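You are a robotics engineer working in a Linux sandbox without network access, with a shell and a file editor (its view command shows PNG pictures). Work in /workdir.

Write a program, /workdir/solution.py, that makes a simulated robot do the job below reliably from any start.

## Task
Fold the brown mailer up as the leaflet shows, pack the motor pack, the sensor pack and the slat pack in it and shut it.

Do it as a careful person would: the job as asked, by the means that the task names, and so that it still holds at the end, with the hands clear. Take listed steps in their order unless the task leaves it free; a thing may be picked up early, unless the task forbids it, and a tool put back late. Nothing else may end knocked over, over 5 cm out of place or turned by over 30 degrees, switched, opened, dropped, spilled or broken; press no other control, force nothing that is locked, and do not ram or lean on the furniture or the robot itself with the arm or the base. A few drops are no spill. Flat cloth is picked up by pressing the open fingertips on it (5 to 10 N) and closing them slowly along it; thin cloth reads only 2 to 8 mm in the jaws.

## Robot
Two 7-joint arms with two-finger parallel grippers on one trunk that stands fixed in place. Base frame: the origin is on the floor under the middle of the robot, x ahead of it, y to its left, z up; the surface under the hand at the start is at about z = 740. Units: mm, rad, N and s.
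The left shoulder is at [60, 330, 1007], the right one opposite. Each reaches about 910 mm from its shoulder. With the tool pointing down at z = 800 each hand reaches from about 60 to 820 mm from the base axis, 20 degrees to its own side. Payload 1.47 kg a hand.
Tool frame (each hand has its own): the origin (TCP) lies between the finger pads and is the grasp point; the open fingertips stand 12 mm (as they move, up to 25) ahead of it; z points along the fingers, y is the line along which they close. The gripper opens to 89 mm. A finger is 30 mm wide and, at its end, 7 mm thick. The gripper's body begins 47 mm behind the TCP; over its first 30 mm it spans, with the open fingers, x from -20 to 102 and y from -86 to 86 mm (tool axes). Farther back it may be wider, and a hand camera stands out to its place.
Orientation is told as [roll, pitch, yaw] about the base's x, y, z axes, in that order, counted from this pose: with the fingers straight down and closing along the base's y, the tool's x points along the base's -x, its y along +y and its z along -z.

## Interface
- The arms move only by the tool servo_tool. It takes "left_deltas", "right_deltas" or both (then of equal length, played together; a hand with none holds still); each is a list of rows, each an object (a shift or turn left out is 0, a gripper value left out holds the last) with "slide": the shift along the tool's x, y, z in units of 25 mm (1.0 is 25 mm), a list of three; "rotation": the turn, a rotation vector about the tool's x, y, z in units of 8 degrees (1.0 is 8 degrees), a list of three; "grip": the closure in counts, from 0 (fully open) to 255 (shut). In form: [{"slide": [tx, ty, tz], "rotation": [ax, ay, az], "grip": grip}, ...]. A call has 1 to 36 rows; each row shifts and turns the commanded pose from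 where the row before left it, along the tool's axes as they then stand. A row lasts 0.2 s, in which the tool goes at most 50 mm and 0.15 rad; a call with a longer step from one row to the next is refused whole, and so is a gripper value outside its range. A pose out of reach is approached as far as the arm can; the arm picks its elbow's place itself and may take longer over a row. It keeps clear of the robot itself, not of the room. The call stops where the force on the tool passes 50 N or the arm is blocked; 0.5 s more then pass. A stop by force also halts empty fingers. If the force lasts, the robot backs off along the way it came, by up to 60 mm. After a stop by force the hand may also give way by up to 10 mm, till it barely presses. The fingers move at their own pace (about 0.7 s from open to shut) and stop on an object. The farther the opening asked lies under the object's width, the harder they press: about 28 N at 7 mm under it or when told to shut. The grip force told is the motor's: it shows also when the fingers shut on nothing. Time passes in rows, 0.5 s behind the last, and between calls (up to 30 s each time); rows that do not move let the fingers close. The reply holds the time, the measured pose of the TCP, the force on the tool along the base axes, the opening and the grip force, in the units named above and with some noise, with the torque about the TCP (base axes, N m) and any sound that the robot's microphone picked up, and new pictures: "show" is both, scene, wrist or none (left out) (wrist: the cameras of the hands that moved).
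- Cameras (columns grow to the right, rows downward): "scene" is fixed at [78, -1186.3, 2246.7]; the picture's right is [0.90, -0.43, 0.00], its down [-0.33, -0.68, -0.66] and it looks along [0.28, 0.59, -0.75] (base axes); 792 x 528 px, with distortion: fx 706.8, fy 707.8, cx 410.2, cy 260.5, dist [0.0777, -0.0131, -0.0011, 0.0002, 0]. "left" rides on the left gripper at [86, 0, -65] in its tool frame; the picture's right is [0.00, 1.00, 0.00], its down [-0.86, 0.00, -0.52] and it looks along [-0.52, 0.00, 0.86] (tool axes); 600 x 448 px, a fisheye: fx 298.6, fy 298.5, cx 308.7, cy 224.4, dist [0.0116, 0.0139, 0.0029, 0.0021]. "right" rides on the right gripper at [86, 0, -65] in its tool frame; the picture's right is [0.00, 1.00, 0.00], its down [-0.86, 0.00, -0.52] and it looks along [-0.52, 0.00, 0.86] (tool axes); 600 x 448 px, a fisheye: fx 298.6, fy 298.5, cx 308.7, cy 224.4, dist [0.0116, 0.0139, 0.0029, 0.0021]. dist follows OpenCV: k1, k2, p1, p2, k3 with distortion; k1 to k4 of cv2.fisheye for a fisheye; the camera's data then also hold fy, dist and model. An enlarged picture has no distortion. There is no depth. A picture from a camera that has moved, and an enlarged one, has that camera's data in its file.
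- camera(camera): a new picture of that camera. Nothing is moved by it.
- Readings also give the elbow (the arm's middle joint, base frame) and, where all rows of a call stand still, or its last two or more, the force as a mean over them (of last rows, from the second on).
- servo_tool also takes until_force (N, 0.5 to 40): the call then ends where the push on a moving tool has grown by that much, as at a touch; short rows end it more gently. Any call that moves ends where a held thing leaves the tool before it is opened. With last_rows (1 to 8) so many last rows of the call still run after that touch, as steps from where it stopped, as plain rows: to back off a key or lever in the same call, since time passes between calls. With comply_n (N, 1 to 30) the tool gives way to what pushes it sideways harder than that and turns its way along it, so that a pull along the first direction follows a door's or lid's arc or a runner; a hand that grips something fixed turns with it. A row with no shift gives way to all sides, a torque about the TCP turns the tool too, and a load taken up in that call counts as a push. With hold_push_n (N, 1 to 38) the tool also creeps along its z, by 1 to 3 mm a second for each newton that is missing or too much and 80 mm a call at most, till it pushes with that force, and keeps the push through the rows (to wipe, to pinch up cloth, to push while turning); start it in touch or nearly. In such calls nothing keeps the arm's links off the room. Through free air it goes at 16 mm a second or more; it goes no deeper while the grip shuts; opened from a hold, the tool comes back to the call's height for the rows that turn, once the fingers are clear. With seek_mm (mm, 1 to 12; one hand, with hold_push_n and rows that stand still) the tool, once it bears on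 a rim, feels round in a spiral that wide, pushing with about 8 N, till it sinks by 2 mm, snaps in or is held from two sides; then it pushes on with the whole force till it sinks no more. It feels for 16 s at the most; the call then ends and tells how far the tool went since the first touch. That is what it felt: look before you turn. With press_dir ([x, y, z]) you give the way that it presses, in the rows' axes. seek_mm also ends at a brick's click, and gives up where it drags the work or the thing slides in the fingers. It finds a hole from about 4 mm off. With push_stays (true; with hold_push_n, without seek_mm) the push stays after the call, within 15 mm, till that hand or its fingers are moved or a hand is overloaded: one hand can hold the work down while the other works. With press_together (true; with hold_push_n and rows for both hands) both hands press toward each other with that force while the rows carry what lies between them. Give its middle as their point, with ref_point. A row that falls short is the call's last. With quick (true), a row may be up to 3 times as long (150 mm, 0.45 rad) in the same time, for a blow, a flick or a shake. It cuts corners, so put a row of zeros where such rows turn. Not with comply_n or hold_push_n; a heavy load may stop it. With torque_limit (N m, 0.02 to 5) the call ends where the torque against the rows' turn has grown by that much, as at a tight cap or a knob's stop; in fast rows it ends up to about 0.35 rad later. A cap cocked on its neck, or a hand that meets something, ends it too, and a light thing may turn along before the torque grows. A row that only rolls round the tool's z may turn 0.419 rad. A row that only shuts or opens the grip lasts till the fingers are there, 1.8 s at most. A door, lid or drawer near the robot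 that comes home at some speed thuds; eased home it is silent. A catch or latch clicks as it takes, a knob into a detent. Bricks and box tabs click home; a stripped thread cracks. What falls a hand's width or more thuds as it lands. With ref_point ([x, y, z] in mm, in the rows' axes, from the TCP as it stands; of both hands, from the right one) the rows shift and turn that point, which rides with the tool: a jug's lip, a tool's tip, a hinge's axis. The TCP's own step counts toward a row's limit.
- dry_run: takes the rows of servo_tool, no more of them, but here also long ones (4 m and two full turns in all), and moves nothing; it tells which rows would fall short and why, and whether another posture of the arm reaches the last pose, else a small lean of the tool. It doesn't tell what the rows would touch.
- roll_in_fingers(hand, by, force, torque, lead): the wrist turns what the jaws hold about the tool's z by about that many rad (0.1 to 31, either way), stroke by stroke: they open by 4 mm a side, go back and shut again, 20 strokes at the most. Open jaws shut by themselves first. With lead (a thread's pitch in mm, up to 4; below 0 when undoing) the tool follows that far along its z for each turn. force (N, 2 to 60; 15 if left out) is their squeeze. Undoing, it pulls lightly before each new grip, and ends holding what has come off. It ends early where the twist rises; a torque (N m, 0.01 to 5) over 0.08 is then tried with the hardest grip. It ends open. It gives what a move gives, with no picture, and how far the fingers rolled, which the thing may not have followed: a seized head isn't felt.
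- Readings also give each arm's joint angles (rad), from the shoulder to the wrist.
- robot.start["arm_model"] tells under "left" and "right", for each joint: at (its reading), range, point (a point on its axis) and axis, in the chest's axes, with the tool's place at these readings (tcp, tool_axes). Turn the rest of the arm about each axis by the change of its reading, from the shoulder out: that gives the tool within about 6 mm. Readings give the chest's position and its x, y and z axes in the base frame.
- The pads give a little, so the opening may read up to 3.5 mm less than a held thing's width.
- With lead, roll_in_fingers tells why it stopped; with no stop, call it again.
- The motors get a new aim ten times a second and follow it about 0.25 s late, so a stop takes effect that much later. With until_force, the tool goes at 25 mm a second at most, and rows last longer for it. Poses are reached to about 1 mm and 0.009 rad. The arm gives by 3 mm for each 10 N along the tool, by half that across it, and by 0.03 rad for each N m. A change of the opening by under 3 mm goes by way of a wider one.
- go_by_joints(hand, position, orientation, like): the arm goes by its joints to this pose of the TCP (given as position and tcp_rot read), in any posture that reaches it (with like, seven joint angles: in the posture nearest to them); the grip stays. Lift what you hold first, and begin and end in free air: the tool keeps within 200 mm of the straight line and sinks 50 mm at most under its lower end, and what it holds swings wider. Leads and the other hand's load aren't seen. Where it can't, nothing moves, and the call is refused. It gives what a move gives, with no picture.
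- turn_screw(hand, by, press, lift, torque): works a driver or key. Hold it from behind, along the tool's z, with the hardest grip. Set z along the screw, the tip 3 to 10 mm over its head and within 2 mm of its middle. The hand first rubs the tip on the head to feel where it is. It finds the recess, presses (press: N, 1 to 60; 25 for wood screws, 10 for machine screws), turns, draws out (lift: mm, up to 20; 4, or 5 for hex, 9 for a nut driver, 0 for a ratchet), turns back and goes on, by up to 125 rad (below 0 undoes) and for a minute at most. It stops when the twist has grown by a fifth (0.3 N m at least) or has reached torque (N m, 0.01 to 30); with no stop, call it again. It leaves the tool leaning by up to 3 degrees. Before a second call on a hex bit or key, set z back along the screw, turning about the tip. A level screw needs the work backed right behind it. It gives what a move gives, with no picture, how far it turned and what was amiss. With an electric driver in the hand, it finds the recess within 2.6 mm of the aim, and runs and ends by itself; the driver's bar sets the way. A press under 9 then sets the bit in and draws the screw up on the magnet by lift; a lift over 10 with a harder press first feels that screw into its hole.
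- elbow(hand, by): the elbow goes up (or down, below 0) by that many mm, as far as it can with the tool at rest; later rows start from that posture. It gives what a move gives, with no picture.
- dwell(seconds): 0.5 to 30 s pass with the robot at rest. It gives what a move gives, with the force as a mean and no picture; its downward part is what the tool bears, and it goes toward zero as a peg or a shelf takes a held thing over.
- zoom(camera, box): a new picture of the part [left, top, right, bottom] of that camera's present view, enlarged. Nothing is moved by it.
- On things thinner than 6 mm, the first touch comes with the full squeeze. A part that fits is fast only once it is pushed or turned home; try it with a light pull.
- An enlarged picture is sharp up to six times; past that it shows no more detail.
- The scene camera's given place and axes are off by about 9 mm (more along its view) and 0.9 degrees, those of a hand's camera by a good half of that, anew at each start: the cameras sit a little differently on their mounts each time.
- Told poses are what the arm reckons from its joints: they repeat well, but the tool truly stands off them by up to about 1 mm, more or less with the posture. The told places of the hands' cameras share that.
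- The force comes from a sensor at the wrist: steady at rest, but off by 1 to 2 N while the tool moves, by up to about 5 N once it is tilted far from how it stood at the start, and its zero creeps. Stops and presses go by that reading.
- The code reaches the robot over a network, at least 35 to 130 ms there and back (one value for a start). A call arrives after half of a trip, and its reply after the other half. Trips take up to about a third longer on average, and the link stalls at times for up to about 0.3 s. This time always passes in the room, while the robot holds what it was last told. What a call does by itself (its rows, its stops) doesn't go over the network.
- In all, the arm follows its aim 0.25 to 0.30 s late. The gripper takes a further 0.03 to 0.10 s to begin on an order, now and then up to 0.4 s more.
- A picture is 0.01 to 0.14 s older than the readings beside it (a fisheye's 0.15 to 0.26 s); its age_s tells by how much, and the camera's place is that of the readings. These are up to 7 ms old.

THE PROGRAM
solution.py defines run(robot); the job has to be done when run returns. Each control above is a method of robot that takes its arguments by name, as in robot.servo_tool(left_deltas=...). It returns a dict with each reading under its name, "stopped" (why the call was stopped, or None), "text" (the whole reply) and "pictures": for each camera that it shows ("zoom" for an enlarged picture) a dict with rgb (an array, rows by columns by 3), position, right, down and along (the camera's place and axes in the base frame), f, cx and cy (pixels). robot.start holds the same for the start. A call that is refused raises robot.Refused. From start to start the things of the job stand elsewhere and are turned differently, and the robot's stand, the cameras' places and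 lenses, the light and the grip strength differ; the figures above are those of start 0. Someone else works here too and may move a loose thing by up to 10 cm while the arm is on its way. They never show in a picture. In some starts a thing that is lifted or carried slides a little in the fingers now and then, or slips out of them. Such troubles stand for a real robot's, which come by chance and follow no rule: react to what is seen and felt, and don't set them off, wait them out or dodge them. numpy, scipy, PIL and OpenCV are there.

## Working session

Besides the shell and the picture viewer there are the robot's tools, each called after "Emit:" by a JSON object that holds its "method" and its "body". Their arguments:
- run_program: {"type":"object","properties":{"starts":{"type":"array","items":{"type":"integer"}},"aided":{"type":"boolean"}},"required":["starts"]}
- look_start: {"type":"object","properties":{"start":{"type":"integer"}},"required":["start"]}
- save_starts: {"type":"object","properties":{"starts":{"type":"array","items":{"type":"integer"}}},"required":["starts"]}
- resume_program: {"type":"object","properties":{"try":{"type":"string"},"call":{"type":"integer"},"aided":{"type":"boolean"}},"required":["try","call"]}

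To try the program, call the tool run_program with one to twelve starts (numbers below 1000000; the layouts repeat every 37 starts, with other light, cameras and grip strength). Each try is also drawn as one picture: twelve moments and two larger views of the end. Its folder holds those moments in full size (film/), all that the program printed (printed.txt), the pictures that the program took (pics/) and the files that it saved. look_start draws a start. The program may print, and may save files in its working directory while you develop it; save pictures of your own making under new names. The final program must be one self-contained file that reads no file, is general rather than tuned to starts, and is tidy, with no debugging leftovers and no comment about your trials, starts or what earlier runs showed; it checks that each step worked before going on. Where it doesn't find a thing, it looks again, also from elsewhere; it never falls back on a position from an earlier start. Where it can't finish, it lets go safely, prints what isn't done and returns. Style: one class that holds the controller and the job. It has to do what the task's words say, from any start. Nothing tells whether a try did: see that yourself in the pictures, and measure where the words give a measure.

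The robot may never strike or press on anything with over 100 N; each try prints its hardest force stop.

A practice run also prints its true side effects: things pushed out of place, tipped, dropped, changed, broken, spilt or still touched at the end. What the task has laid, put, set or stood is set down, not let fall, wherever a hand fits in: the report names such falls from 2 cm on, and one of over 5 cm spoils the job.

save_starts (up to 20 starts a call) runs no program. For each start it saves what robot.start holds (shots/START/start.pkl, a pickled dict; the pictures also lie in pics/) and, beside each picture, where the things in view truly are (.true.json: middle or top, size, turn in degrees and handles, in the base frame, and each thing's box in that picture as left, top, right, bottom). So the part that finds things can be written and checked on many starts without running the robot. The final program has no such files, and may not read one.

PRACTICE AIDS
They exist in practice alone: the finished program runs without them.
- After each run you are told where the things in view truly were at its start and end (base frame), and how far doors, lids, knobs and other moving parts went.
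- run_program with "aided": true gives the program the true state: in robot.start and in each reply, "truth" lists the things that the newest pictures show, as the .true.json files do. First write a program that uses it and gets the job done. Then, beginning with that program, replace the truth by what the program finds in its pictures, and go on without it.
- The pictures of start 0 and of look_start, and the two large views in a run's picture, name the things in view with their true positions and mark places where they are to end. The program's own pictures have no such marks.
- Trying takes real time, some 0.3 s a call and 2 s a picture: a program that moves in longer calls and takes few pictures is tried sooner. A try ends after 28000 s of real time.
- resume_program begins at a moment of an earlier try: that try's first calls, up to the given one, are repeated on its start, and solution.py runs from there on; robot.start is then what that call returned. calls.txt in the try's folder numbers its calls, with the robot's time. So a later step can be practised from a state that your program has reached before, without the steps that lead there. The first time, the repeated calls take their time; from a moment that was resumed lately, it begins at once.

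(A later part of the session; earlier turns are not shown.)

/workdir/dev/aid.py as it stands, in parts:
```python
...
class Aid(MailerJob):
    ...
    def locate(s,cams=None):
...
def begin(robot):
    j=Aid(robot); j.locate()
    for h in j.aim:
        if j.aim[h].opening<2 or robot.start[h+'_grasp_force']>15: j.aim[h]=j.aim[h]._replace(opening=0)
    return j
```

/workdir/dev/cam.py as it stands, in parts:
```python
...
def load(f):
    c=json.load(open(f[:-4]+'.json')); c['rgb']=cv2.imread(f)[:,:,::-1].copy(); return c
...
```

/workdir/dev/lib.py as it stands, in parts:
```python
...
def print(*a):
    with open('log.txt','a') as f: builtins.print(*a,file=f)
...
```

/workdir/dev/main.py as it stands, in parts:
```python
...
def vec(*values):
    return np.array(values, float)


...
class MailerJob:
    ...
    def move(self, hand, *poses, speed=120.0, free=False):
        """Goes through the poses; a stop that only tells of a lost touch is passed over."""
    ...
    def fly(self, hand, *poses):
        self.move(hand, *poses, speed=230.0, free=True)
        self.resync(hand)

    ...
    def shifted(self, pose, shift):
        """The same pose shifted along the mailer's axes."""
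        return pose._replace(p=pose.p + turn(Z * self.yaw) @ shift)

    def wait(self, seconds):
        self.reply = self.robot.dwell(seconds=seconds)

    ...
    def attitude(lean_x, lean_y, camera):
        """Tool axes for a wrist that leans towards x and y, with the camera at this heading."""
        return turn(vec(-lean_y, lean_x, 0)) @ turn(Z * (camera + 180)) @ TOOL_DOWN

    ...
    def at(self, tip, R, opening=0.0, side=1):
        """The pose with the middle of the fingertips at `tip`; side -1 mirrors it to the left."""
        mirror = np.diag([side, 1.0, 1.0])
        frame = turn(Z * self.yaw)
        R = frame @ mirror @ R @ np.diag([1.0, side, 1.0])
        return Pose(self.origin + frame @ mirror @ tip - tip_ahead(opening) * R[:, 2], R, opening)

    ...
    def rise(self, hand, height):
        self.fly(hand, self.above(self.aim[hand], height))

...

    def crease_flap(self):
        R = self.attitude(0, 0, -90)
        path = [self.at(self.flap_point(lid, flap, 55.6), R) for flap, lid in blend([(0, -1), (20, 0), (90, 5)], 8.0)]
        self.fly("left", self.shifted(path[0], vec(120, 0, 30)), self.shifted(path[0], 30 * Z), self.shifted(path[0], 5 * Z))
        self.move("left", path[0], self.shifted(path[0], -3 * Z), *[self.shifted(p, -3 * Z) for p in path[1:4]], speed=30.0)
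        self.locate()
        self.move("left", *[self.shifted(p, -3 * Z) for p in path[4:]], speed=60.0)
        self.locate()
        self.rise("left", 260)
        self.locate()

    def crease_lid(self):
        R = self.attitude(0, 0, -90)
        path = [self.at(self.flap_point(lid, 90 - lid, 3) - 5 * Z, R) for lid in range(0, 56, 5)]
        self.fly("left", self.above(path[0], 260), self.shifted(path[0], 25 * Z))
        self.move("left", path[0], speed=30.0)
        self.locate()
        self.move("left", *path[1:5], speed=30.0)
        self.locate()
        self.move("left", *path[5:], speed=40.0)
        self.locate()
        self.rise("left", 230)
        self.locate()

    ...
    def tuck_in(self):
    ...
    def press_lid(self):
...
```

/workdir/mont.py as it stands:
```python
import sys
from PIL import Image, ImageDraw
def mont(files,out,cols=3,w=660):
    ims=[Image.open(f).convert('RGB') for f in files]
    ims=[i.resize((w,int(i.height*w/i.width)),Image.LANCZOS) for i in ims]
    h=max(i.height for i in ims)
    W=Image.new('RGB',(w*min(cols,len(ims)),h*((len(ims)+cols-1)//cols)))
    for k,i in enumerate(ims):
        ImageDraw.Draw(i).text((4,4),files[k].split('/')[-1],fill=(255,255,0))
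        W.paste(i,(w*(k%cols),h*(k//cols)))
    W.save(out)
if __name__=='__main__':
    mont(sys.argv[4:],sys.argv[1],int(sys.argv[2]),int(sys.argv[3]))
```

```bash
cd /workdir && cat dev/aid.py dev/t1.py dev/mk.sh dev/last.sh dev/end.sh; cat dev/check.py; cat dev/c1.py; cat dev/lib.py; cat dev/cam.py
```

```text
import builtins, pickle
np.set_printoptions(precision=1,suppress=True,linewidth=200)
def log(*a):
    with open('log.txt','a') as f: builtins.print(*a,file=f)
class Aid(MailerJob):
    verbose=True; seen={}; loud=3.5
    def send(s,paths,**o):
        t=super().send(paths,**o)
        if s.verbose or t:
            import sys
            f=sys._getframe(1)
            while f.f_code.co_name in('move','fly','press','rise','together','touch'): f=f.f_back
            for h,p in paths.items():
                m=s.measured(h); F=turn(Z*(s.yaw or 0)).T; q=s.reply[h+'_joint angles']
                extra=[l for l in s.reply['text'].split('\n') if not l.startswith(('clock','left_','right_','chest','stops so far')) and 'joints allow' not in l]
                extra=[l[:150] for l in extra if not ('until_force' in o and 'stopped' in l and 'limit' not in l)]
                e=F@(m.p-p[-1].p)
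                odd=abs(q[6])>2.9 or s.reply[h+'_elbow'][2]<1030 or extra or (not o and (np.linalg.norm(s.force(h))>s.loud or np.linalg.norm(e)>s.loud))
                if odd: log(' ',f.f_code.co_name,h[0],s.reply['clock'],'e',e.round().astype(int),'F',(F@s.force(h)).round().astype(int),'q',vec(*q[4:]),'elb%.0f'%s.reply[h+'_elbow'][2],extra or '')
        return t
    def truth(s,cams=('scene',)):
        import sys
        T={}
        for c in cams:
            for t in s.robot.camera(camera=c).get('truth',[]): T[t['name'].replace('brown mailer ','')]=t
        m=T.get('brown mailer',{})
        log(sys._getframe(2).f_code.co_name,s.reply['clock'],m.get('centre'),m.get('yaw'),m.get('tilt'),' '.join(''.join(w[0] for w in n.split())+'=%.0f'%t['now'] for n,t in sorted(T.items()) if abs(t.get('now',0)-s.seen.get(n,0))>1.5))
        s.seen.update({n:t['now'] for n,t in T.items() if abs(t.get('now',0)-s.seen.get(n,0))>1.5})
        return T
    cams=('scene',)
    def locate(s,cams=None):
        T=s.truth(cams or s.cams)
        if 'brown mailer' not in T: T=s.truth(('left','right'))
        m=T['brown mailer']
        if m['tilt']>5: return T
        L={'front wall':(0,-54),'back wall':(0,54),'left outer wall':(-88.3,0),'right outer wall':(88.3,0)}
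        a=[(0,0)]+[L[n] for n in L if n in T]; b=[m['centre'][:2]]+[T[n]['pivot'][:2] for n in L if n in T]
        a=np.array(a)@[1,1j]; b=np.array(b)@[1,1j]
        r=np.sum((b-b.mean())*np.conj(a-a.mean()))+3000*np.exp(1j*np.radians(m['yaw'])); r/=abs(r); o=b.mean()-r*a.mean()
        s.origin=vec(o.real,o.imag,s.table); s.yaw=np.degrees(np.angle(r))
        return T
def variant(robot):
    return int(np.argmin(np.linalg.norm(np.array([[408.9, 216.1, 1082.0], [387.8, 252.2, 1082.4], [409.8, 214.9, 1036.3], [459.8, 264.6, 1028.1], [372.2, 275.6, 1082.7], [444.0, 233.4, 1026.4]])-robot.start['left_position'],axis=1)))
def begin(robot):
    j=Aid(robot); j.locate()
    for h in j.aim:
        if j.aim[h].opening<2 or robot.start[h+'_grasp_force']>15: j.aim[h]=j.aim[h]._replace(opening=0)
    return j
def run(robot):
    j=begin(robot); j.loud=2.5
    j.take_side_wall(-1); j.fly("left", j.at(vec(320,-20,170),j.attitude(10,0,-60))); j.slide("right",[(432,-30,j.yaw)]); j.let_go("right"); j.locate()
    j.fold_wing(1); j.fold_wing(-1); j.cams=("right",); j.crease_flap(); j.crease_lid(); j.cams=("left",); j.tuck_in(); j.press_lid(); j.wait(10); j.locate()
cd /workdir; cat dev/main.py dev/aid.py dev/$1.py > solution.py; python3 -m py_compile solution.py; date
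cd /workdir; n=$(ls runs | tail -1 | cut -d_ -f1); for d in runs/${n}_*; do echo $d; cut -c1-${1:-330} $d/log.txt; done; date
cd /workdir; d=$(ls -d runs/*${1} | tail -1); python3 -c "
from PIL import Image
i=Image.open('$d/film.png'); i.crop((0,600,1280,1000)).save('pics/a.png')"
import sys,pickle; sys.path.insert(0,'/workdir/dev')
from main import *
import lib
np.set_printoptions(precision=1,suppress=True,linewidth=200)
def mir(p): return [(-x,y) for x,y in p]
PAN={'base':(None,(0,0),(1,0),[(-88,-54),(88,-54),(88,54),(-88,54)]),
'fw':('base',(0,-54),(-1,0),[(-86,-54),(86,-54),(86,-114.5),(-86,-114.5)]),
'bw':('base',(0,54),(1,0),[(-86,54),(86,54),(86,115),(-86,115)]),
'l':('bw',(0,115.2),(1,0),[(-78,115),(78,115),(78,220),(-78,220)]),
'tf':('l',(0,219.4),(1,0),[(-72.5,219),(72.5,219),(72.5,262),(60,275),(-60,275),(-72.5,262)])}
for s,n in((1,'r'),(-1,'l')):
    f=(lambda p:p) if s>0 else mir
    ear=[(85,56.5),(135,56.5),(135,97),(111,111),(85,112)]
    PAN[n+'fe']=('fw',(85*s,0),(0,-s),f([(x,-y) for x,y in ear])); PAN[n+'be']=('bw',(85*s,0),(0,-s),f(ear))
    PAN[n+'lw']=('l',(77.2*s,0),(0,-s),f([(77,117),(92,121),(104,128),(118,143),(129,162),(129,195),(77,212.5)]))
    PAN[n+'ow']=('base',(88.3*s,0),(0,-s),f([(88,-55.5),(150,-55.5),(150,55.5),(88,55.5)]))
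    PAN[n+'wt']=(n+'ow',(149.3*s,0),(0,-s),f([(149,-51.5),(156,-51.5),(156,51.5),(149,51.5)]))
    PAN[n+'iw']=(n+'wt',(156*s,0),(0,-s),f([(156,-51.5),(217,-48.5),(217,48.5),(156,51.5)]))
def samp(poly):
    P=np.array(poly,np.float32); pts=[np.linspace(a,b,int(np.linalg.norm(a-b)/2)+2) for a,b in zip(P,np.roll(P,-1,0))]
    g=[(x,y) for x in np.arange(P[:,0].min(),P[:,0].max(),4) for y in np.arange(P[:,1].min(),P[:,1].max(),4) if cv2.pointPolygonTest(P,(float(x),float(y)),False)>0]
    q=np.vstack(pts+([np.array(g)] if g else [])); return np.c_[q,np.full(len(q),1.4)]
PTS={n:samp(v[3]) for n,v in PAN.items()}
def cloud(ang):
    T={};out={}
    for n,(par,pv,ax,_) in PAN.items():
        R,t=T.get(par,(np.eye(3),np.zeros(3))); Q=turn(vec(*ax,0)*ang.get(n,0)); pv=vec(*pv,1.4)
        T[n]=(R@Q,t+R@(pv-Q@pv)); out[n]=PTS[n]@T[n][0].T+T[n][1]
    return out
def boxes(w):
    a=tip_ahead(w); B=[('body',(-20,-54,-100),(32,54,-47)),('body2',(-36,-52,-150),(38,52,-100)),('wrist',(-42,-42,-290),(42,42,-150)),('box',(-58,-18,-126),(-33,18,-81)),('cam',(77,-15,-101),(114,15,-64)),('stalk',(38,-6,-128),(80,6,-92))]
    for s in(1,-1):
        def b(n,x,y0,y1,z0,z1): B.append((n,(-x,min(s*y0,s*y1),z0),(x,max(s*y0,s*y1),z1)))
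        b('pad',15.5,w/2,w/2+6,a-40,a); b('pad',8,w/2,w/2+13.5,a-40,a-9); b('knuckle',14,w/2+2,w/2+24,a-58,a-42); b('link',7,w/2+15,58+w*0.315,a-72-w*.2,a-57)
    return B
def dist(pose,P,skip=('pad',)):
    L=(P-pose.p)@pose.R; best=(1e9,'')
    for n,lo,hi in boxes(pose.opening):
        if n in skip: continue
        d=np.maximum(np.array(lo)-L,L-np.array(hi)); d=(np.linalg.norm(np.maximum(d,0),axis=1)+np.minimum(d.max(1),0)).min()
        best=min(best,(d,n))
    return best
def gp(pose,skip=()):
    g=np.stack(np.meshgrid(*[np.linspace(0,1,5)]*3),-1).reshape(-1,3)
    return np.vstack([np.array(lo)+g*(np.array(hi)-lo) for n,lo,hi in boxes(pose.opening) if n not in skip])@pose.R.T+pose.p
ARMS={h:lib.Arm(lib.ARM,h) for h in('left','right')}
def ik(h,pose):
    a=ARMS[h]; sg=-1 if h=='left' else 1
    w=pose.p-247*pose.R[:,2]-a.pt[0]; q=vec(sg*np.arctan2(w[1],w[0]),0.3,0,1.8,0,0.9,0)
    for k in range(60):
        p0,Q,P,A=a.fk(q); e=np.r_[(pose.p-p0)/300,pose.R[:,2]-Q[:,2]]
        J=np.r_[np.cross(A,p0-P).T/300,np.cross(A,Q[:,2]).T]; J[:,2]*=0.3
        d=J.T@np.linalg.solve(J@J.T+1e-3*np.eye(6),e); d[2]*=.3; q+=d*min(1,.3/(abs(d).max()+1e-9)); q[3]=max(q[3],.45)
    Q=a.fk(q)[1]; x=Q.T@pose.R[:,0]; q[6]=wrap(q[6]+sg*np.arctan2(x[1],x[0]),2*np.pi)
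    return q,np.linalg.norm(e)*300
class Fake: start=pickle.load(open('/workdir/shots/31/start.pkl','rb'))
def job(x=432,y=-125,yaw=-90):
    j=MailerJob(Fake); j.origin=vec(x,y,740); j.yaw=yaw; j.table=740.; return j
def report(j,h,pose,ang,other=None,tag='',touch=()):
    C={n:j.origin+P@turn(Z*j.yaw).T for n,P in cloud(ang).items()}
    ds=sorted((*dist(pose,P,('pad',) if n in touch else ()),n) for n,P in C.items())[:2]
    q,e=ik(h,pose)
    print(tag,' '.join('%s-%s %.0f'%(b,n,d) for d,b,n in ds),'| tab %.0f'%(gp(pose,('pad',))[:,2].min()-740),'| oth %.0f %s'%dist(pose,gp(other),()) if other else '','| q4-7',q[3:],'ERR %.0f'%e if e>2 else '')
from check import *
j=job(480,-140,90)
A=dict(fw=90,bw=90,rfe=90,rbe=90,lfe=90,lbe=90,row=90,low=90,rwt=90,lwt=90,riw=90,liw=90)
side=-1; h='right'; o=j.side_grip(1)
report(j,'left',j.side_grip(1,36.),dict(A,rlw=97),None,'hold',('row','rwt','riw'))
P=j.wing_path(side); ang=[k[0] for k in blend([(-30,),(30,),(90,),(130,),(172,)],10)]
for p,a in list(zip(P,ang))[0::3]: report(j,h,p,dict(A,llw=max(a,0),rlw=97),o,'w%d'%a,('llw',))
A.update(llw=97,rlw=97); P=j.tuck_path(); o=j.backstop_pose()
report(j,'right',o,dict(A,l=30,tf=50),P[0],'stop')
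for p,l,f in ((P[0],30,55),(P[15],40,112),(P[-1],66,112)): report(j,'left',p,dict(A,l=l,tf=f),o,'t',('tf',))
import numpy as np, cv2, pickle
from scipy.spatial.transform import Rotation as Rot
np.set_printoptions(precision=1,suppress=True,linewidth=200)
R0=np.diag([-1.,1.,-1.])
def rx(d): return Rot.from_euler('x',d,degrees=True).as_matrix()
def ry(d): return Rot.from_euler('y',d,degrees=True).as_matrix()
def rz(d): return Rot.from_euler('z',d,degrees=True).as_matrix()
def V(*a): return np.array(a,float)
def unit(v): v=np.asarray(v,float); return v/np.linalg.norm(v)
def axes(z,x):
    z=unit(z); x=np.asarray(x,float); x=unit(x-z*(x@z)); return np.c_[x,np.cross(z,x),z]
ARM={'arm_model': {'left': {'at': [0.93742, -0.39183, -0.47997, 2.05024, -0.18064, 1.4467, -2.62637], 'range': [[-3.05433, 3.05433], [-2.02458, 2.05949], [-3.05433, 3.05433], [-0.05236, 3.15905], [-3.05433, 3.05433], [-1.65806, 3.10669], [-3.05433, 3.05433]], 'point': [[60.0, 330.0, 0.0], [60.0, 330.0, 0.0], [-6.2, 420.2, 270.8], [38.8, 399.9, 288.6], [350.1, 240.8, 321.2], [350.1, 240.8, 321.2], [416.3, 203.8, 224.0]], 'axis': [[0.0, 0.0, -1.0], [0.806, 0.5919, 0.0], [0.2261, -0.3079, -0.9242], [0.4623, 0.869, -0.1764], [-0.865, 0.4857, 0.1257], [0.4898, 0.8718, 0.0019], [0.0008, -0.0026, 1.0]], 'slides': [False, False, False, False, False, False, False], 'tcp': [416.2, 204.2, 74.2], 'tool_axes': [[-1.0, -0.0033, 0.0008], [-0.0033, 1.0, 0.0026], [-0.0008, 0.0026, -1.0]]}, 'right': {'at': [1.4399, -0.41888, -0.86097, 2.07589, -0.31974, 1.35699, -2.44608], 'range': [[-3.05433, 3.05433], [-2.02458, 2.05949], [-3.05433, 3.05433], [-0.05236, 3.15905], [-3.05433, 3.05433], [-1.65806, 3.10669], [-3.05433, 3.05433]], 'point': [[60.0, -330.0, 0.0], [60.0, -330.0, 0.0], [44.4, -448.2, 267.7], [88.0, -422.4, 281.6],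 [373.0, -217.2, 281.6], [373.0, -217.2, 281.6], [431.5, -168.4, 184.7]], 'axis': [[0.0, 0.0, 1.0], [-0.9914, 0.1305, 0.0], [-0.0531, -0.4033, 0.9135], [-0.5557, 0.772, 0.3086], [0.7518, 0.6251, -0.21], [-0.6391, 0.7691, 0.0012], [0.0009, 0.0024, -1.0]], 'slides': [False, False, False, False, False, False, False], 'tcp': [431.7, -168.1, 34.9], 'tool_axes': [[-1.0, 0.0022, -0.0009], [0.0021, 1.0, 0.0024], [0.0009, 0.0024, -1.0]]}}, 'chest position': [-0.1, -0.0, 1007.0]}
def rod(a,t):
    K=np.array([[0,-a[2],a[1]],[a[2],0,-a[0]],[-a[1],a[0],0]]); return np.eye(3)+np.sin(t)*K+(1-np.cos(t))*K@K
def logR(R): return cv2.Rodrigues(R)[0].ravel()
class Arm:
    def __init__(s,start,h):
        m=start['arm_model'][h]; o=np.array(start['chest position'],float)
        s.at=np.array(m['at']); s.lim=np.array(m['range']); s.pt=np.array(m['point'])+o; s.ax=np.array([unit(a) for a in m['axis']])
        s.p=np.array(m['tcp'])+o; s.R=np.array(m['tool_axes']).T
    def fk(s,q):
        R=np.eye(3); t=np.zeros(3); P=[];A=[]
        for i in range(7):
            P.append(R@s.pt[i]+t); A.append(R@s.ax[i])
            Q=rod(s.ax[i],q[i]-s.at[i]); t=t+R@(s.pt[i]-Q@s.pt[i]); R=R@Q
        return R@s.p+t,R@s.R,np.array(P),np.array(A)
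    def ik(s,p,R,q=None,n=60):
        q=s.at.copy() if q is None else np.array(q,float)
        p0,Q,P,A=s.fk(q); x=Q.T@rod(unit(np.cross(R[:,2],Q[:,2])+1e-9),np.arccos(np.clip(R[:,2]@Q[:,2],-1,1)))@R[:,0]
        q[6]+=np.arctan2(x[1],x[0])*np.sign(A[6]@Q[:,2])
        for k in range(n):
            p0,Q,P,A=s.fk(q); e=np.r_[(p-p0)/300,logR(R@Q.T)]
            J=np.r_[np.cross(A,p0-P).T/300,A.T]
            Ji=J.T@np.linalg.inv(J@J.T+1e-3*np.eye(6))
            z=np.zeros(7); z[2]=-0.3*q[2]*(k<n-8)
            d=Ji@e+z-Ji@J@z; d*=min(1,0.3/(np.abs(d).max()+1e-9)); q+=d
            q[:6]=np.clip(q[:6],s.lim[:6,0],s.lim[:6,1]); q[3]=max(q[3],0.5)
        q[6]=(q[6]+np.pi)%(2*np.pi)-np.pi
        return q,np.linalg.norm(e)*300
class Ctl:
    def __init__(s,robot):
        s.arm={h:Arm(robot.start if 'arm_model' in robot.start else ARM,h) for h in('left','right')}
        s.r=robot; s.last=robot.start; s.cmd={h:s.pose(h) for h in('left','right')}
    def pose(s,h):
        return np.array(s.last[h+'_position'],float), Rot.from_euler('xyz',s.last[h+'_tcp_rot']).as_matrix()@R0
    def force(s,h): return np.array(s.last[h+'_ft_force'],float)
    def play(s,paths,**kw):
        n=max(len(p) for p in paths.values())
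        for i in range(0,n,36):
            a={}
            for h,path in paths.items():
                p,R=s.cmd[h]; rows=[]
                for k in range(i,min(n,i+36)):
                    q,Q,g=path[min(k,len(path)-1)]
                    row={'slide':(R.T@(q-p)/25).tolist(),'rotation':(np.degrees(Rot.from_matrix(R.T@Q).as_rotvec())/8).tolist()}
                    if g is not None: row['grip']=int(g)
                    rows.append(row); p,R=q,Q
                a[h+'_deltas']=rows; s.cmd[h]=(p,R)
            s.last=s.r.servo_tool(**a,**kw)
            if s.last['stopped'] or 'out of reach' in s.last['text']:
                print('STOP',s.last['stopped'],[l for l in s.last['text'].split('\n') if 'out of reach' in l])
                for h in paths: s.cmd[h]=s.pose(h)
                return False
        return True
    def line(s,a,b,g=None,step=40,ang=8):
        (p,R),(q,Q)=a,b
        w=Rot.from_matrix(R.T@Q).as_rotvec()
        n=max(1,int(np.ceil(max(np.linalg.norm(q-p)/step,np.degrees(np.linalg.norm(w))/ang))))
        return [(p+(q-p)*k/n,R@Rot.from_rotvec(w*k/n).as_matrix(),g) for k in range(1,n+1)]
    def go(s,h,p=None,R=None,g=None,step=40,**kw):
        p=s.cmd[h][0] if p is None else np.asarray(p,float); R=s.cmd[h][1] if R is None else R
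        return s.play({h:s.line(s.cmd[h],(p,R),g,step)},**kw)
    def fly(s,h,p,R,g=None):
        a=s.arm[h]; q0=np.array(s.last[h+'_joint angles']); q1,e=a.ik(p,R)
        if e>2 or abs(q1[6])>2.95: print('IK',h,q1,e)
        p0,Q=s.cmd[h]
        sw=np.cross(Q[:,2],R[:,2]); an=np.arctan2(np.linalg.norm(sw),Q[:,2]@R[:,2]); sw=unit(sw+1e-12)
        x=(rod(sw,an)@Q).T@R[:,0]; tw=np.arctan2(x[1],x[0])
        want=(q1[6]-q0[6])*np.sign(a.ax[6]@a.R[:,2]); tw+=2*np.pi*np.round((want-tw)/2/np.pi)
        n=int(np.ceil(max(np.linalg.norm(p-p0)/45,np.hypot(an,tw)/0.145,1)))
        return s.play({h:[(p0+(p-p0)*k/n,rod(sw,an*k/n)@Q@rod((0,0,1),tw*k/n),g) for k in range(1,n+1)]})
    def rep(s,h,tag=''):
        p,R=s.pose(h); q,Q=s.cmd[h]
        print(tag,h,'t',s.last['clock'],'p',p,'err',p-q,'aerr',np.degrees(Rot.from_matrix(R@Q.T).as_rotvec()),'F',s.force(h),'open',s.last[h+'_opening'])
    def truth(s,cams=()):
        T={}
        for t in s.last.get('truth',[]): T[t['name'].replace('brown mailer ','')]=t
        for c in cams:
            for t in s.r.camera(camera=c).get('truth',[]): T[t['name'].replace('brown mailer ','')]=t
        return T
    def angles(s,cams=('scene',),tag=''):
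        T=s.truth(cams); m=T.get('brown mailer',{})
        print(tag,m.get('centre'),m.get('yaw'),m.get('tilt'),' '.join(''.join(w[0] for w in n.split())+'=%.0f'%t['now'] for n,t in sorted(T.items()) if 'now' in t))
        return T
    def frame(s,C,yaw): s.C=V(C[0],C[1],740); s.M=rz(yaw)
    def tip(s,t,z,x,ahead=25):
        R=s.M@axes(z,x); return s.C+s.M@np.asarray(t,float)-ahead*R[:,2],R
    def to(s,h,t,z,x,g=None,**kw): return s.go(h,*s.tip(t,z,x),g=g,**kw)
    def sync(s,h): s.cmd[h]=s.pose(h)
    def press(s,h,d,f,n=5,path=None,**kw):
        ok=s.play({h:path or [(*s.cmd[h],None)]*n},hold_push_n=f,press_dir=(s.cmd[h][1].T@s.M@unit(d)).tolist(),**kw); return ok
    def where(s,h):
        p,R=s.pose(h); return s.M.T@(p+25*R[:,2]-s.C)
    def say(s,h,tag=''):
        extra=[l for l in s.last['text'].split('\n') if not l.startswith(('clock','left_','right_','chest')) and 'joints allow' not in l]
        print(tag,h,'t',s.last['clock'],'tip',s.where(h),'err',s.M.T@(s.pose(h)[0]-s.cmd[h][0]),'F',s.M.T@s.force(h),'open',s.last[h+'_opening'],'j7 %.1f'%s.last[h+'_joint angles'][6],'elb %.0f'%s.last[h+'_elbow'][2],extra or '')
def sind(a): return np.sin(np.radians(a))
def cosd(a): return np.cos(np.radians(a))
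import builtins
def print(*a):
    with open('log.txt','a') as f: builtins.print(*a,file=f)
def variant(robot):
    K=np.array([[415.8,204.4,1081.2],[471.5,181.9,978.5],[414.3,206.9,1066.2],[445.6,243.1,1080.6],[456.9,210.9,987.2]])
    return int(np.argmin(np.linalg.norm(K-robot.start['left_position'],axis=1)))
import numpy as np, cv2, json
def load(f):
    c=json.load(open(f[:-4]+'.json')); c['rgb']=cv2.imread(f)[:,:,::-1].copy(); return c
def project(c,P):
    P=np.asarray(P,float)-np.asarray(c['position'])
    x,y,z=P@np.asarray(c['right']),P@np.asarray(c['down']),P@np.asarray(c['along'])
    m=c.get('model'); d=c.get('dist')
    if m=='fisheye':
        r=np.hypot(x,y)+1e-9; t=np.arctan2(r,z); td=t*(1+d[0]*t**2+d[1]*t**4+d[2]*t**6+d[3]*t**8); a,b=x/r*td,y/r*td
    else:
        a,b=x/z,y/z
        if m=='radial':
            r2=a*a+b*b; k=1+d[0]*r2+d[1]*r2*r2+d[4]*r2**3
            a,b=a*k+2*d[2]*a*b+d[3]*(r2+2*a*a),b*k+d[2]*(r2+2*b*b)+2*d[3]*a*b
    return np.stack([c['f']*a+c['cx'],c.get('fy',c['f'])*b+c['cy']],-1)
def ortho(c,o,u,v,w,h):
    i,j=np.meshgrid(np.arange(w),np.arange(h))
    P=np.asarray(o)+i[...,None]*np.asarray(u)+j[...,None]*np.asarray(v)
    m=project(c,P).astype(np.float32)
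    return cv2.remap(c['rgb'],m[...,0],m[...,1],cv2.INTER_LINEAR)
```

```bash
cd /workdir; tail -70 runs/038_start28/calls.txt | cut -c1-150; cat runs/038_start28/printed.txt | cut -c1-220
```

```text
209 422.6 s servo_tool
210 423.8 s servo_tool
211 424.9 s servo_tool
212 425.0 s camera
213 427.2 s servo_tool
214 428.0 s servo_tool
215 429.0 s servo_tool
216 433.0 s servo_tool
217 435.2 s servo_tool
218 435.3 s camera
219 439.5 s servo_tool
220 446.1 s dwell
221 446.1 s camera
222 450.1 s servo_tool
223 450.2 s camera
224 452.4 s servo_tool
225 453.4 s servo_tool
226 454.4 s servo_tool
227 456.4 s servo_tool
228 459.0 s servo_tool
229 460.4 s servo_tool
230 461.4 s servo_tool
231 464.6 s servo_tool
232 466.8 s servo_tool
233 466.9 s camera
234 471.1 s servo_tool
235 477.7 s dwell
236 477.7 s camera
237 481.7 s servo_tool
238 481.8 s camera
239 484.0 s servo_tool
240 485.0 s servo_tool
241 486.8 s servo_tool
242 489.0 s servo_tool
243 491.6 s servo_tool
244 493.8 s servo_tool
245 493.8 s camera
246 496.4 s servo_tool
247 496.4 s camera
248 497.6 s servo_tool
249 497.6 s camera
250 500.1 s servo_tool
251 501.7 s servo_tool
252 501.7 s camera
253 503.9 s servo_tool
254 504.0 s camera
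255 507.4 s servo_tool
256 507.5 s camera
257 508.5 s servo_tool
258 508.5 s camera
259 509.6 s servo_tool
260 513.3 s servo_tool
261 516.7 s servo_tool
262 516.7 s camera
263 518.8 s servo_tool
264 518.8 s camera
265 520.6 s servo_tool
266 520.7 s camera
267 523.5 s servo_tool
268 523.6 s camera
269 524.8 s servo_tool
270 527.4 s servo_tool
271 527.4 s camera
272 529.0 s servo_tool
273 554.5 s dwell
274 554.6 s camera
275 555.9 s servo_tool
276 556.0 s camera
277 566.6 s dwell
278 566.6 s camera
```

```bash
cd /workdir && cut -c1-260 runs/038_start28/log.txt; ls runs/038_start28/pics; python3 -c "
import json
for t in json.load(open('shots/28/pics/000_scene.true.json')): print(t)
" | cut -c1-420
```

```text
begin 415.2 [483.0, -139.0, 741.0] 90.0 0 lfe=90 liw=88 low=90 lwt=92 rbe=90 rfe=90 riw=86 row=90 rwt=93
run 424.9 [433.0, -31.0, 741.0] 90.0 0 bw=90 fw=91
  fold_wing l 435.2 e [0 0 0] F [-1  3 -1] q [0.9 0.4 1.3] elb1304 
fold_wing 435.2 [436.0, -32.0, 742.0] 88.0 0 bw=91 liw=90 l=7 rlw=16
fold_wing 446.1 [432.0, -32.0, 742.0] 90.0 0 l=-3 rlw=166
fold_wing 450.1 [433.0, -32.0, 741.0] 90.0 0 l=-1 rlw=98
  fold_wing r 466.8 e [0 1 1] F [-2  2  1] q [0.6 0.4 1.4] elb1300 
fold_wing 466.8 [436.0, -31.0, 742.0] 91.0 0 llw=16 lwt=90
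fold_wing 477.7 [433.0, -32.0, 743.0] 90.0 1 llw=169 l=-4
fold_wing 481.7 [434.0, -32.0, 742.0] 90.0 0 llw=100 l=-1
  crease_flap l 493.8 e [-1 -1  3] F [0 0 5] q [-0.   1.2  0.9] elb1295 
crease_flap 493.8 [434.0, -32.0, 741.0] 90.0 0 l=7
crease_flap 496.4 [379.0, -32.0, 742.0] 92.0 1 l=51
crease_flap 497.6 [379.0, -32.0, 741.0] 92.0 0 l=37
crease_lid 501.7 [379.0, -32.0, 741.0] 92.0 0 
crease_lid 503.9 [379.0, -32.0, 741.0] 92.0 0 
crease_lid 507.4 [386.0, -32.0, 742.0] 92.0 1 l=59
crease_lid 508.5 [400.0, -28.0, 741.0] 88.0 0 l=38
tuck_in 516.7 [395.0, -28.0, 742.0] 88.0 0 l=63 tf=2
tuck_in 518.8 [396.0, -28.0, 742.0] 88.0 0 l=71
  tuck_in l 520.6 e [ 0 -1  2] F [-1 -1  4] q [-0.   1.1  0.7] elb1232 
tuck_in 520.6 [396.0, -28.0, 747.0] 88.0 6 l=88 tf=4
tuck_in 523.5 [396.0, -29.0, 741.0] 88.0 0 l=47 tf=1
  press_lid l 524.8 e [-1 -5  9] F [-1 -7 11] q [-0.1  0.9  0.8] elb1279 
  press_lid l 527.4 e [0 1 3] F [ 3 -1 20] q [-0.1  0.8  0.8] elb1266 
press_lid 527.4 [408.0, -28.0, 754.0] 88.0 13 bw=88 l=32 tf=91
press_lid 554.5 [410.0, -29.0, 753.0] 88.0 13 bw=84 l=36 tf=89
press_lid 555.9 [421.0, -27.0, 760.0] 89.0 20 l=46 tf=27
run 566.6 [421.0, -27.0, 760.0] 89.0 20 
248_scene.json
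248_scene.png
249_scene.json
249_scene.png
257_scene.json
257_scene.png
263_scene.json
263_scene.png
266_scene.json
266_scene.png
268_scene.json
268_scene.png
278_scene.json
278_scene.png
281_scene.json
281_scene.png
283_scene.json
283_scene.png
290_right.json
290_right.png
292_right.json
292_right.png
294_right.json
294_right.png
297_right.json
297_right.png
299_right.json
299_right.png
302_right.json
302_right.png
304_right.json
304_right.png
308_left.json
308_left.png
310_left.json
310_left.png
312_left.json
312_left.png
314_left.json
314_left.png
317_left.json
317_left.png
321_left.json
321_left.png
323_left.json
323_left.png
325_left.json
325_left.png
time_s
things
```

```bash
cd /workdir && python3 -c "
import json
for t in json.load(open('shots/28/pics/000_scene.true.json'))['things']: print(t)
" | cut -c1-520; ls runs/038_start28/film; cd runs/038_start28; python3 ../../mont.py ../../pics/a.png 3 520 pics/283_scene.png pics/290_right.png pics/292_right.png pics/294_right.png pics/312_left.png pics/317_left.png
```

```text
{'name': 'brown mailer', 'centre': [608.0, -97.0, 741.0], 'size': [176.0, 108.0, 3.0], 'yaw': 76.0, 'tilt': 0, 'foot_top_z': [740.0, 743.0], 'box': [296, 239, 403, 341]}
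{'name': 'motor pack', 'centre': [452.0, 167.0, 753.0], 'size': [42.0, 72.0, 26.0], 'yaw': -77.0, 'tilt': 0, 'foot_top_z': [740.0, 766.0], 'box': [149, 208, 203, 255]}
{'name': 'brown mailer inside', 'top': [604.0, -96.0, 743.0], 'size': [132.0, 81.0], 'yaw': 76.0}
{'name': 'sensor pack', 'centre': [462.0, 261.0, 750.0], 'size': [36.0, 66.0, 20.0], 'yaw': -6.0, 'tilt': 0, 'foot_top_z': [740.0, 760.0], 'box': [139, 180, 175, 218]}
{'name': 'slat pack', 'centre': [434.0, 355.0, 750.0], 'size': [32.0, 56.0, 20.0], 'yaw': -115.0, 'tilt': 0, 'foot_top_z': [740.0, 760.0], 'box': [99, 168, 124, 190]}
{'name': 'brown mailer lid', 'centre': [445.0, -57.0, 741.0], 'moves': 'turns', 'axis': [0.24, 0.97, 0.0], 'pivot': [496.0, -69.0, 741.0], 'now': -0.0, 'shut_open': [90.0, 0.0], 'box': [195, 275, 293, 375]}
{'name': 'brown mailer back wall', 'centre': [526.0, -77.0, 741.0], 'moves': 'turns', 'axis': [0.24, 0.97, 0.0], 'pivot': [555.0, -84.0, 741.0], 'now': -0.0, 'shut_open': [90.0, 0.0], 'box': [259, 260, 335, 353]}
{'name': 'brown mailer left lid wing', 'centre': [421.0, -153.0, 741.0], 'handles': [[406.0, -172.0, 741.0]], 'moves': 'turns', 'axis': [-0.97, 0.24, 0.0], 'pivot': [428.0, -132.0, 741.0], 'now': 0.0, 'shut_open': [90.0, 0.0], 'box': [226, 349, 292, 398]}
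{'name': 'brown mailer tuck flap', 'centre': [368.0, -38.0, 741.0], 'handles': [[350.0, -33.0, 741.0]], 'moves': 'turns', 'axis': [0.24, 0.97, 0.0], 'pivot': [395.0, -44.0, 741.0], 'now': -0.0, 'shut_open': [90.0, 0.0], 'box': [162, 299, 221, 383]}
{'name': 'brown mailer left back ear', 'centre': [501.0, -183.0, 741.0], 'handles': [[501.0, -201.0, 741.0]], 'moves': 'turns', 'axis': [-0.97, 0.24, 0.0], 'pivot': [505.0, -159.0, 741.0], 'now': 0.0, 'shut_open': [90.0, 0.0], 'box': [296, 338, 344, 375]}
{'name': 'brown mailer right lid wing', 'centre': [469.0, 40.0, 741.0], 'handles': [[464.0, 63.0, 741.0]], 'moves': 'turns', 'axis': [0.97, -0.24, 0.0], 'pivot': [465.0, 17.0, 741.0], 'now': 0.0, 'shut_open': [90.0, 0.0], 'box': [200, 262, 260, 295]}
{'name': 'brown mailer right back ear', 'centre': [553.0, 28.0, 741.0], 'handles': [[561.0, 45.0, 741.0]], 'moves': 'turns', 'axis': [0.97, -0.24, 0.0], 'pivot': [545.0, 6.0, 741.0], 'now': 0.0, 'shut_open': [90.0, 0.0], 'box': [258, 241, 295, 271]}
{'name': 'brown mailer left outer wall', 'centre': [579.0, -213.0, 741.0], 'moves': 'turns', 'axis': [-0.97, 0.24, 0.0], 'pivot': [587.0, -183.0, 741.0], 'now': -0.0, 'shut_open': [90.0, 0.0], 'box': [336, 315, 421, 373]}
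{'name': 'brown mailer left wall top', 'centre': [571.0, -245.0, 741.0], 'moves': 'turns', 'axis': [-0.97, 0.24, 0.0], 'pivot': [572.0, -242.0, 741.0], 'now': 0.0, 'shut_open': [90.0, 0.0], 'box': [353, 346, 420, 374]}
{'name': 'brown mailer right outer wall', 'centre': [636.0, 19.0, 741.0], 'moves': 'turns', 'axis': [0.97, -0.24, 0.0], 'pivot': [629.0, -11.0, 741.0], 'now': -0.0, 'shut_open': [90.0, 0.0], 'box': [283, 215, 359, 259]}
{'name': 'brown mailer left inner wall', 'centre': [563.0, -278.0, 741.0], 'handles': [[558.0, -299.0, 741.0]], 'moves': 'turns', 'axis': [-0.97, 0.24, 0.0], 'pivot': [571.0, -249.0, 741.0], 'now': 0.0, 'shut_open': [90.0, 0.0], 'box': [355, 350, 436, 408]}
00_386s.png
01_408s.png
02_415s.png
03_425s.png
04_435s.png
05_446s.png
06_450s.png
07_467s.png
08_478s.png
09_507s.png
10_555s.png
11_567s.png
```

View /workdir/pics/a.png

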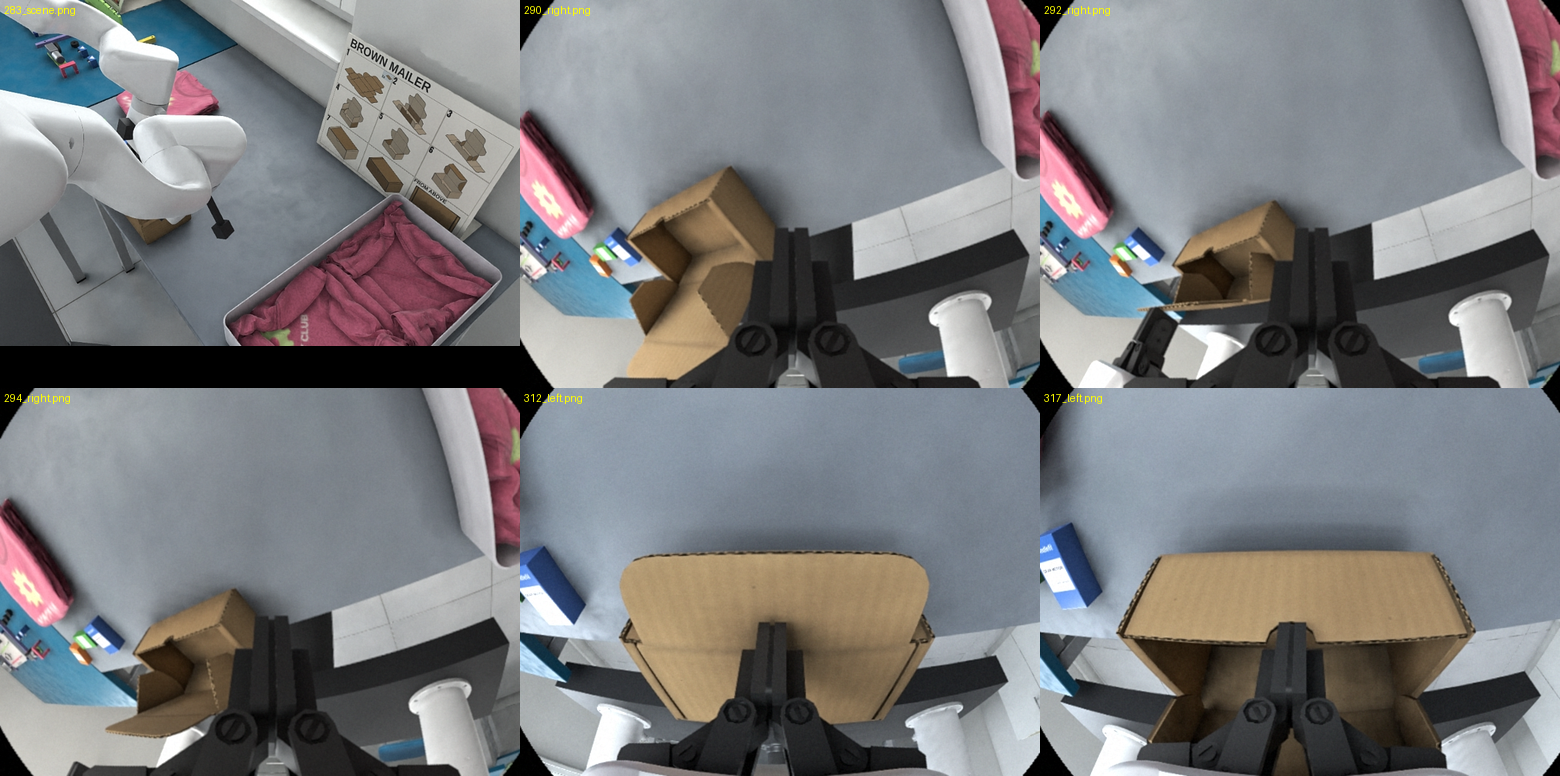

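```bash
cd /workdir && python3 - <<'E'
import re
s=open('dev/main.py').read()
a=s.index("    def crease_flap(self):"); b=s.index("    def crease_lid(self):")
s=s[:a]+'''    def crease_flap(self):
        R = self.attitude(0, 0, -90)
        path = [self.at(vec(0, y, z), R) for y, z in
                [(56, 228), (56, 219), (42, 216), (26, 211), (22, 203), (14, 198), (2, 185), (-6, 172), (-9, 158)]]
        self.fly("left", self.shifted(path[0], vec(120, 0, 25)), self.shifted(path[0], 25 * Z), path[0])
        self.move("left", *path[1:4], speed=30.0)
        self.locate()
        self.move("left", *path[4:5], speed=30.0)
        self.locate()
        self.move("left", *path[5:], speed=40.0)
        self.locate()
        self.rise("left", 260)
        self.locate()

'''+s[b:]
open('dev/main.py','w').write(s)
E
cat > dev/t1.py <<'E'
def run(robot):
    j=begin(robot); j.loud=1.5
    j.cams=("right",); j.crease_flap()
    if j.seen.get('tuck flap',0)<20: return
    j.crease_lid(); j.cams=("left",); j.tuck_in(); j.press_lid(); j.wait(10); j.locate()
E
sh dev/mk.sh t1
```

```text
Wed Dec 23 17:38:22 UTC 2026
```

Emit:
{"method": "resume_program", "body": {"try": "038_start28", "call": 242, "aided": true}}

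```text
start 28: the program ran to its end; ended at 500 s after 10 calls; force stops 0; side effects: none; picture: runs/039_start28/film.png
truly, at the start (base frame, mm): brown mailer middle [608.0, -97.0, 741.0], turned 76.0 degrees; motor pack middle [452.0, 167.0, 753.0], turned -77.0 degrees; brown mailer inside top [604.0, -96.0, 743.0], turned 76.0 degrees; sensor pack middle [462.0, 261.0, 750.0], turned -6.0 degrees; slat pack middle [434.0, 355.0, 750.0], turned -115.0 degrees; brown mailer lid middle [445.0, -57.0, 741.0], turned to -0.0 degrees (shut 90.0, open 0.0); brown mailer back wall middle [526.0, -77.0, 741.0], turned to -0.0 degrees (shut 90.0, open 0.0); brown mailer left lid wing middle [421.0, -153.0, 741.0], turned to 0.0 degrees (shut 90.0, open 0.0); brown mailer tuck flap middle [368.0, -38.0, 741.0], turned to -0.0 degrees (shut 90.0, open 0.0); brown mailer left back ear middle [501.0, -183.0, 741.0], turned to 0.0 degrees (shut 90.0, open 0.0); brown mailer right lid wing middle [469.0, 40.0, 741.0], turned to 0.0 degrees (shut 90.0, open 0.0); brown mailer right back ear middle [553.0, 28.0, 741.0], turned to 0.0 degrees (shut 90.0, open 0.0); brown mailer left outer wall middle [579.0, -213.0, 741.0], turned to -0.0 degrees (shut 90.0, open 0.0); brown mailer left wall top middle [571.0, -245.0, 741.0], turned to 0.0 degrees (shut 90.0, open 0.0); brown mailer right outer wall middle [636.0, 19.0, 741.0], turned to -0.0 degrees (shut 90.0, open 0.0); brown mailer left inner wall middle [563.0, -278.0, 741.0], turned to 0.0 degrees (shut 90.0, open 0.0)
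truly, at the end (base frame, mm): brown mailer middle [376.0, -29.0, 741.0], turned 87.0 degrees; motor pack middle [454.0, 181.0, 753.0], turned -86.0 degrees; brown mailer inside top [372.0, -29.0, 743.0], turned 87.0 degrees; sensor pack middle [462.0, 261.0, 750.0], turned -6.0 degrees; slat pack middle [434.0, 355.0, 750.0], turned -115.0 degrees; brown mailer tuck flap middle [411.0, -31.0, 900.0], turned to 1.2 degrees (shut 90.0, open 0.0); brown mailer lid middle [358.0, -28.0, 842.0], turned to 40.5 degrees (shut 90.0, open 0.0); brown mailer right lid wing middle [379.0, 44.0, 827.0], turned to 98.2 degrees (shut 90.0, open 0.0); brown mailer left lid wing middle [370.0, -102.0, 827.0], turned to 99.8 degrees (shut 90.0, open 0.0); brown mailer left wall top middle [371.0, -114.0, 803.0], turned to 90.1 degrees (shut 90.0, open 0.0); brown mailer right wall top middle [381.0, 56.0, 802.0], turned to 92.1 degrees (shut 90.0, open 0.0); brown mailer front wall middle [429.0, -32.0, 772.0], turned to 90.8 degrees (shut 90.0, open 0.0); brown mailer left outer wall middle [370.0, -118.0, 772.0], turned to 89.6 degrees (shut 90.0, open 0.0); brown mailer left inner wall middle [371.0, -111.0, 773.0], turned to 89.2 degrees (shut 90.0, open 0.0); brown mailer right inner wall middle [380.0, 52.0, 772.0], turned to 87.3 degrees (shut 90.0, open 0.0); brown mailer right outer wall middle [381.0, 59.0, 772.0], turned to 89.6 degrees (shut 90.0, open 0.0)
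truly, parts that move: brown mailer lid turns from 90 (shut) to 0 (open) degrees: -0 at the start, -3.5 to 51.6 on the way, 40.5 at the end; brown mailer back wall turns from 90 (shut) to 0 (open) degrees: -0 at the start, -0 to 91.3 on the way, 91.1 at the end; brown mailer left lid wing turns from 90 (shut) to 0 (open) degrees: 0 at the start, 0 to 169 on the way, 99.8 at the end; brown mailer tuck flap turns from 90 (shut) to 0 (open) degrees: -0 at the start, -0 to 12.8 on the way, 1.2 at the end; brown mailer left back ear turns from 90 (shut) to 0 (open) degrees: 0 at the start, 0 to 0 on the way, 0 at the end; brown mailer right lid wing turns from 90 (shut) to 0 (open) degrees: 0 at the start, 0 to 166.3 on the way, 98.2 at the end; brown mailer right back ear turns from 90 (shut) to 0 (open) degrees: 0 at the start, 0 to 0 on the way, 0 at the end; brown mailer left outer wall turns from 90 (shut) to 0 (open) degrees: -0 at the start, -0 to 90.1 on the way, 89.6 at the end
```

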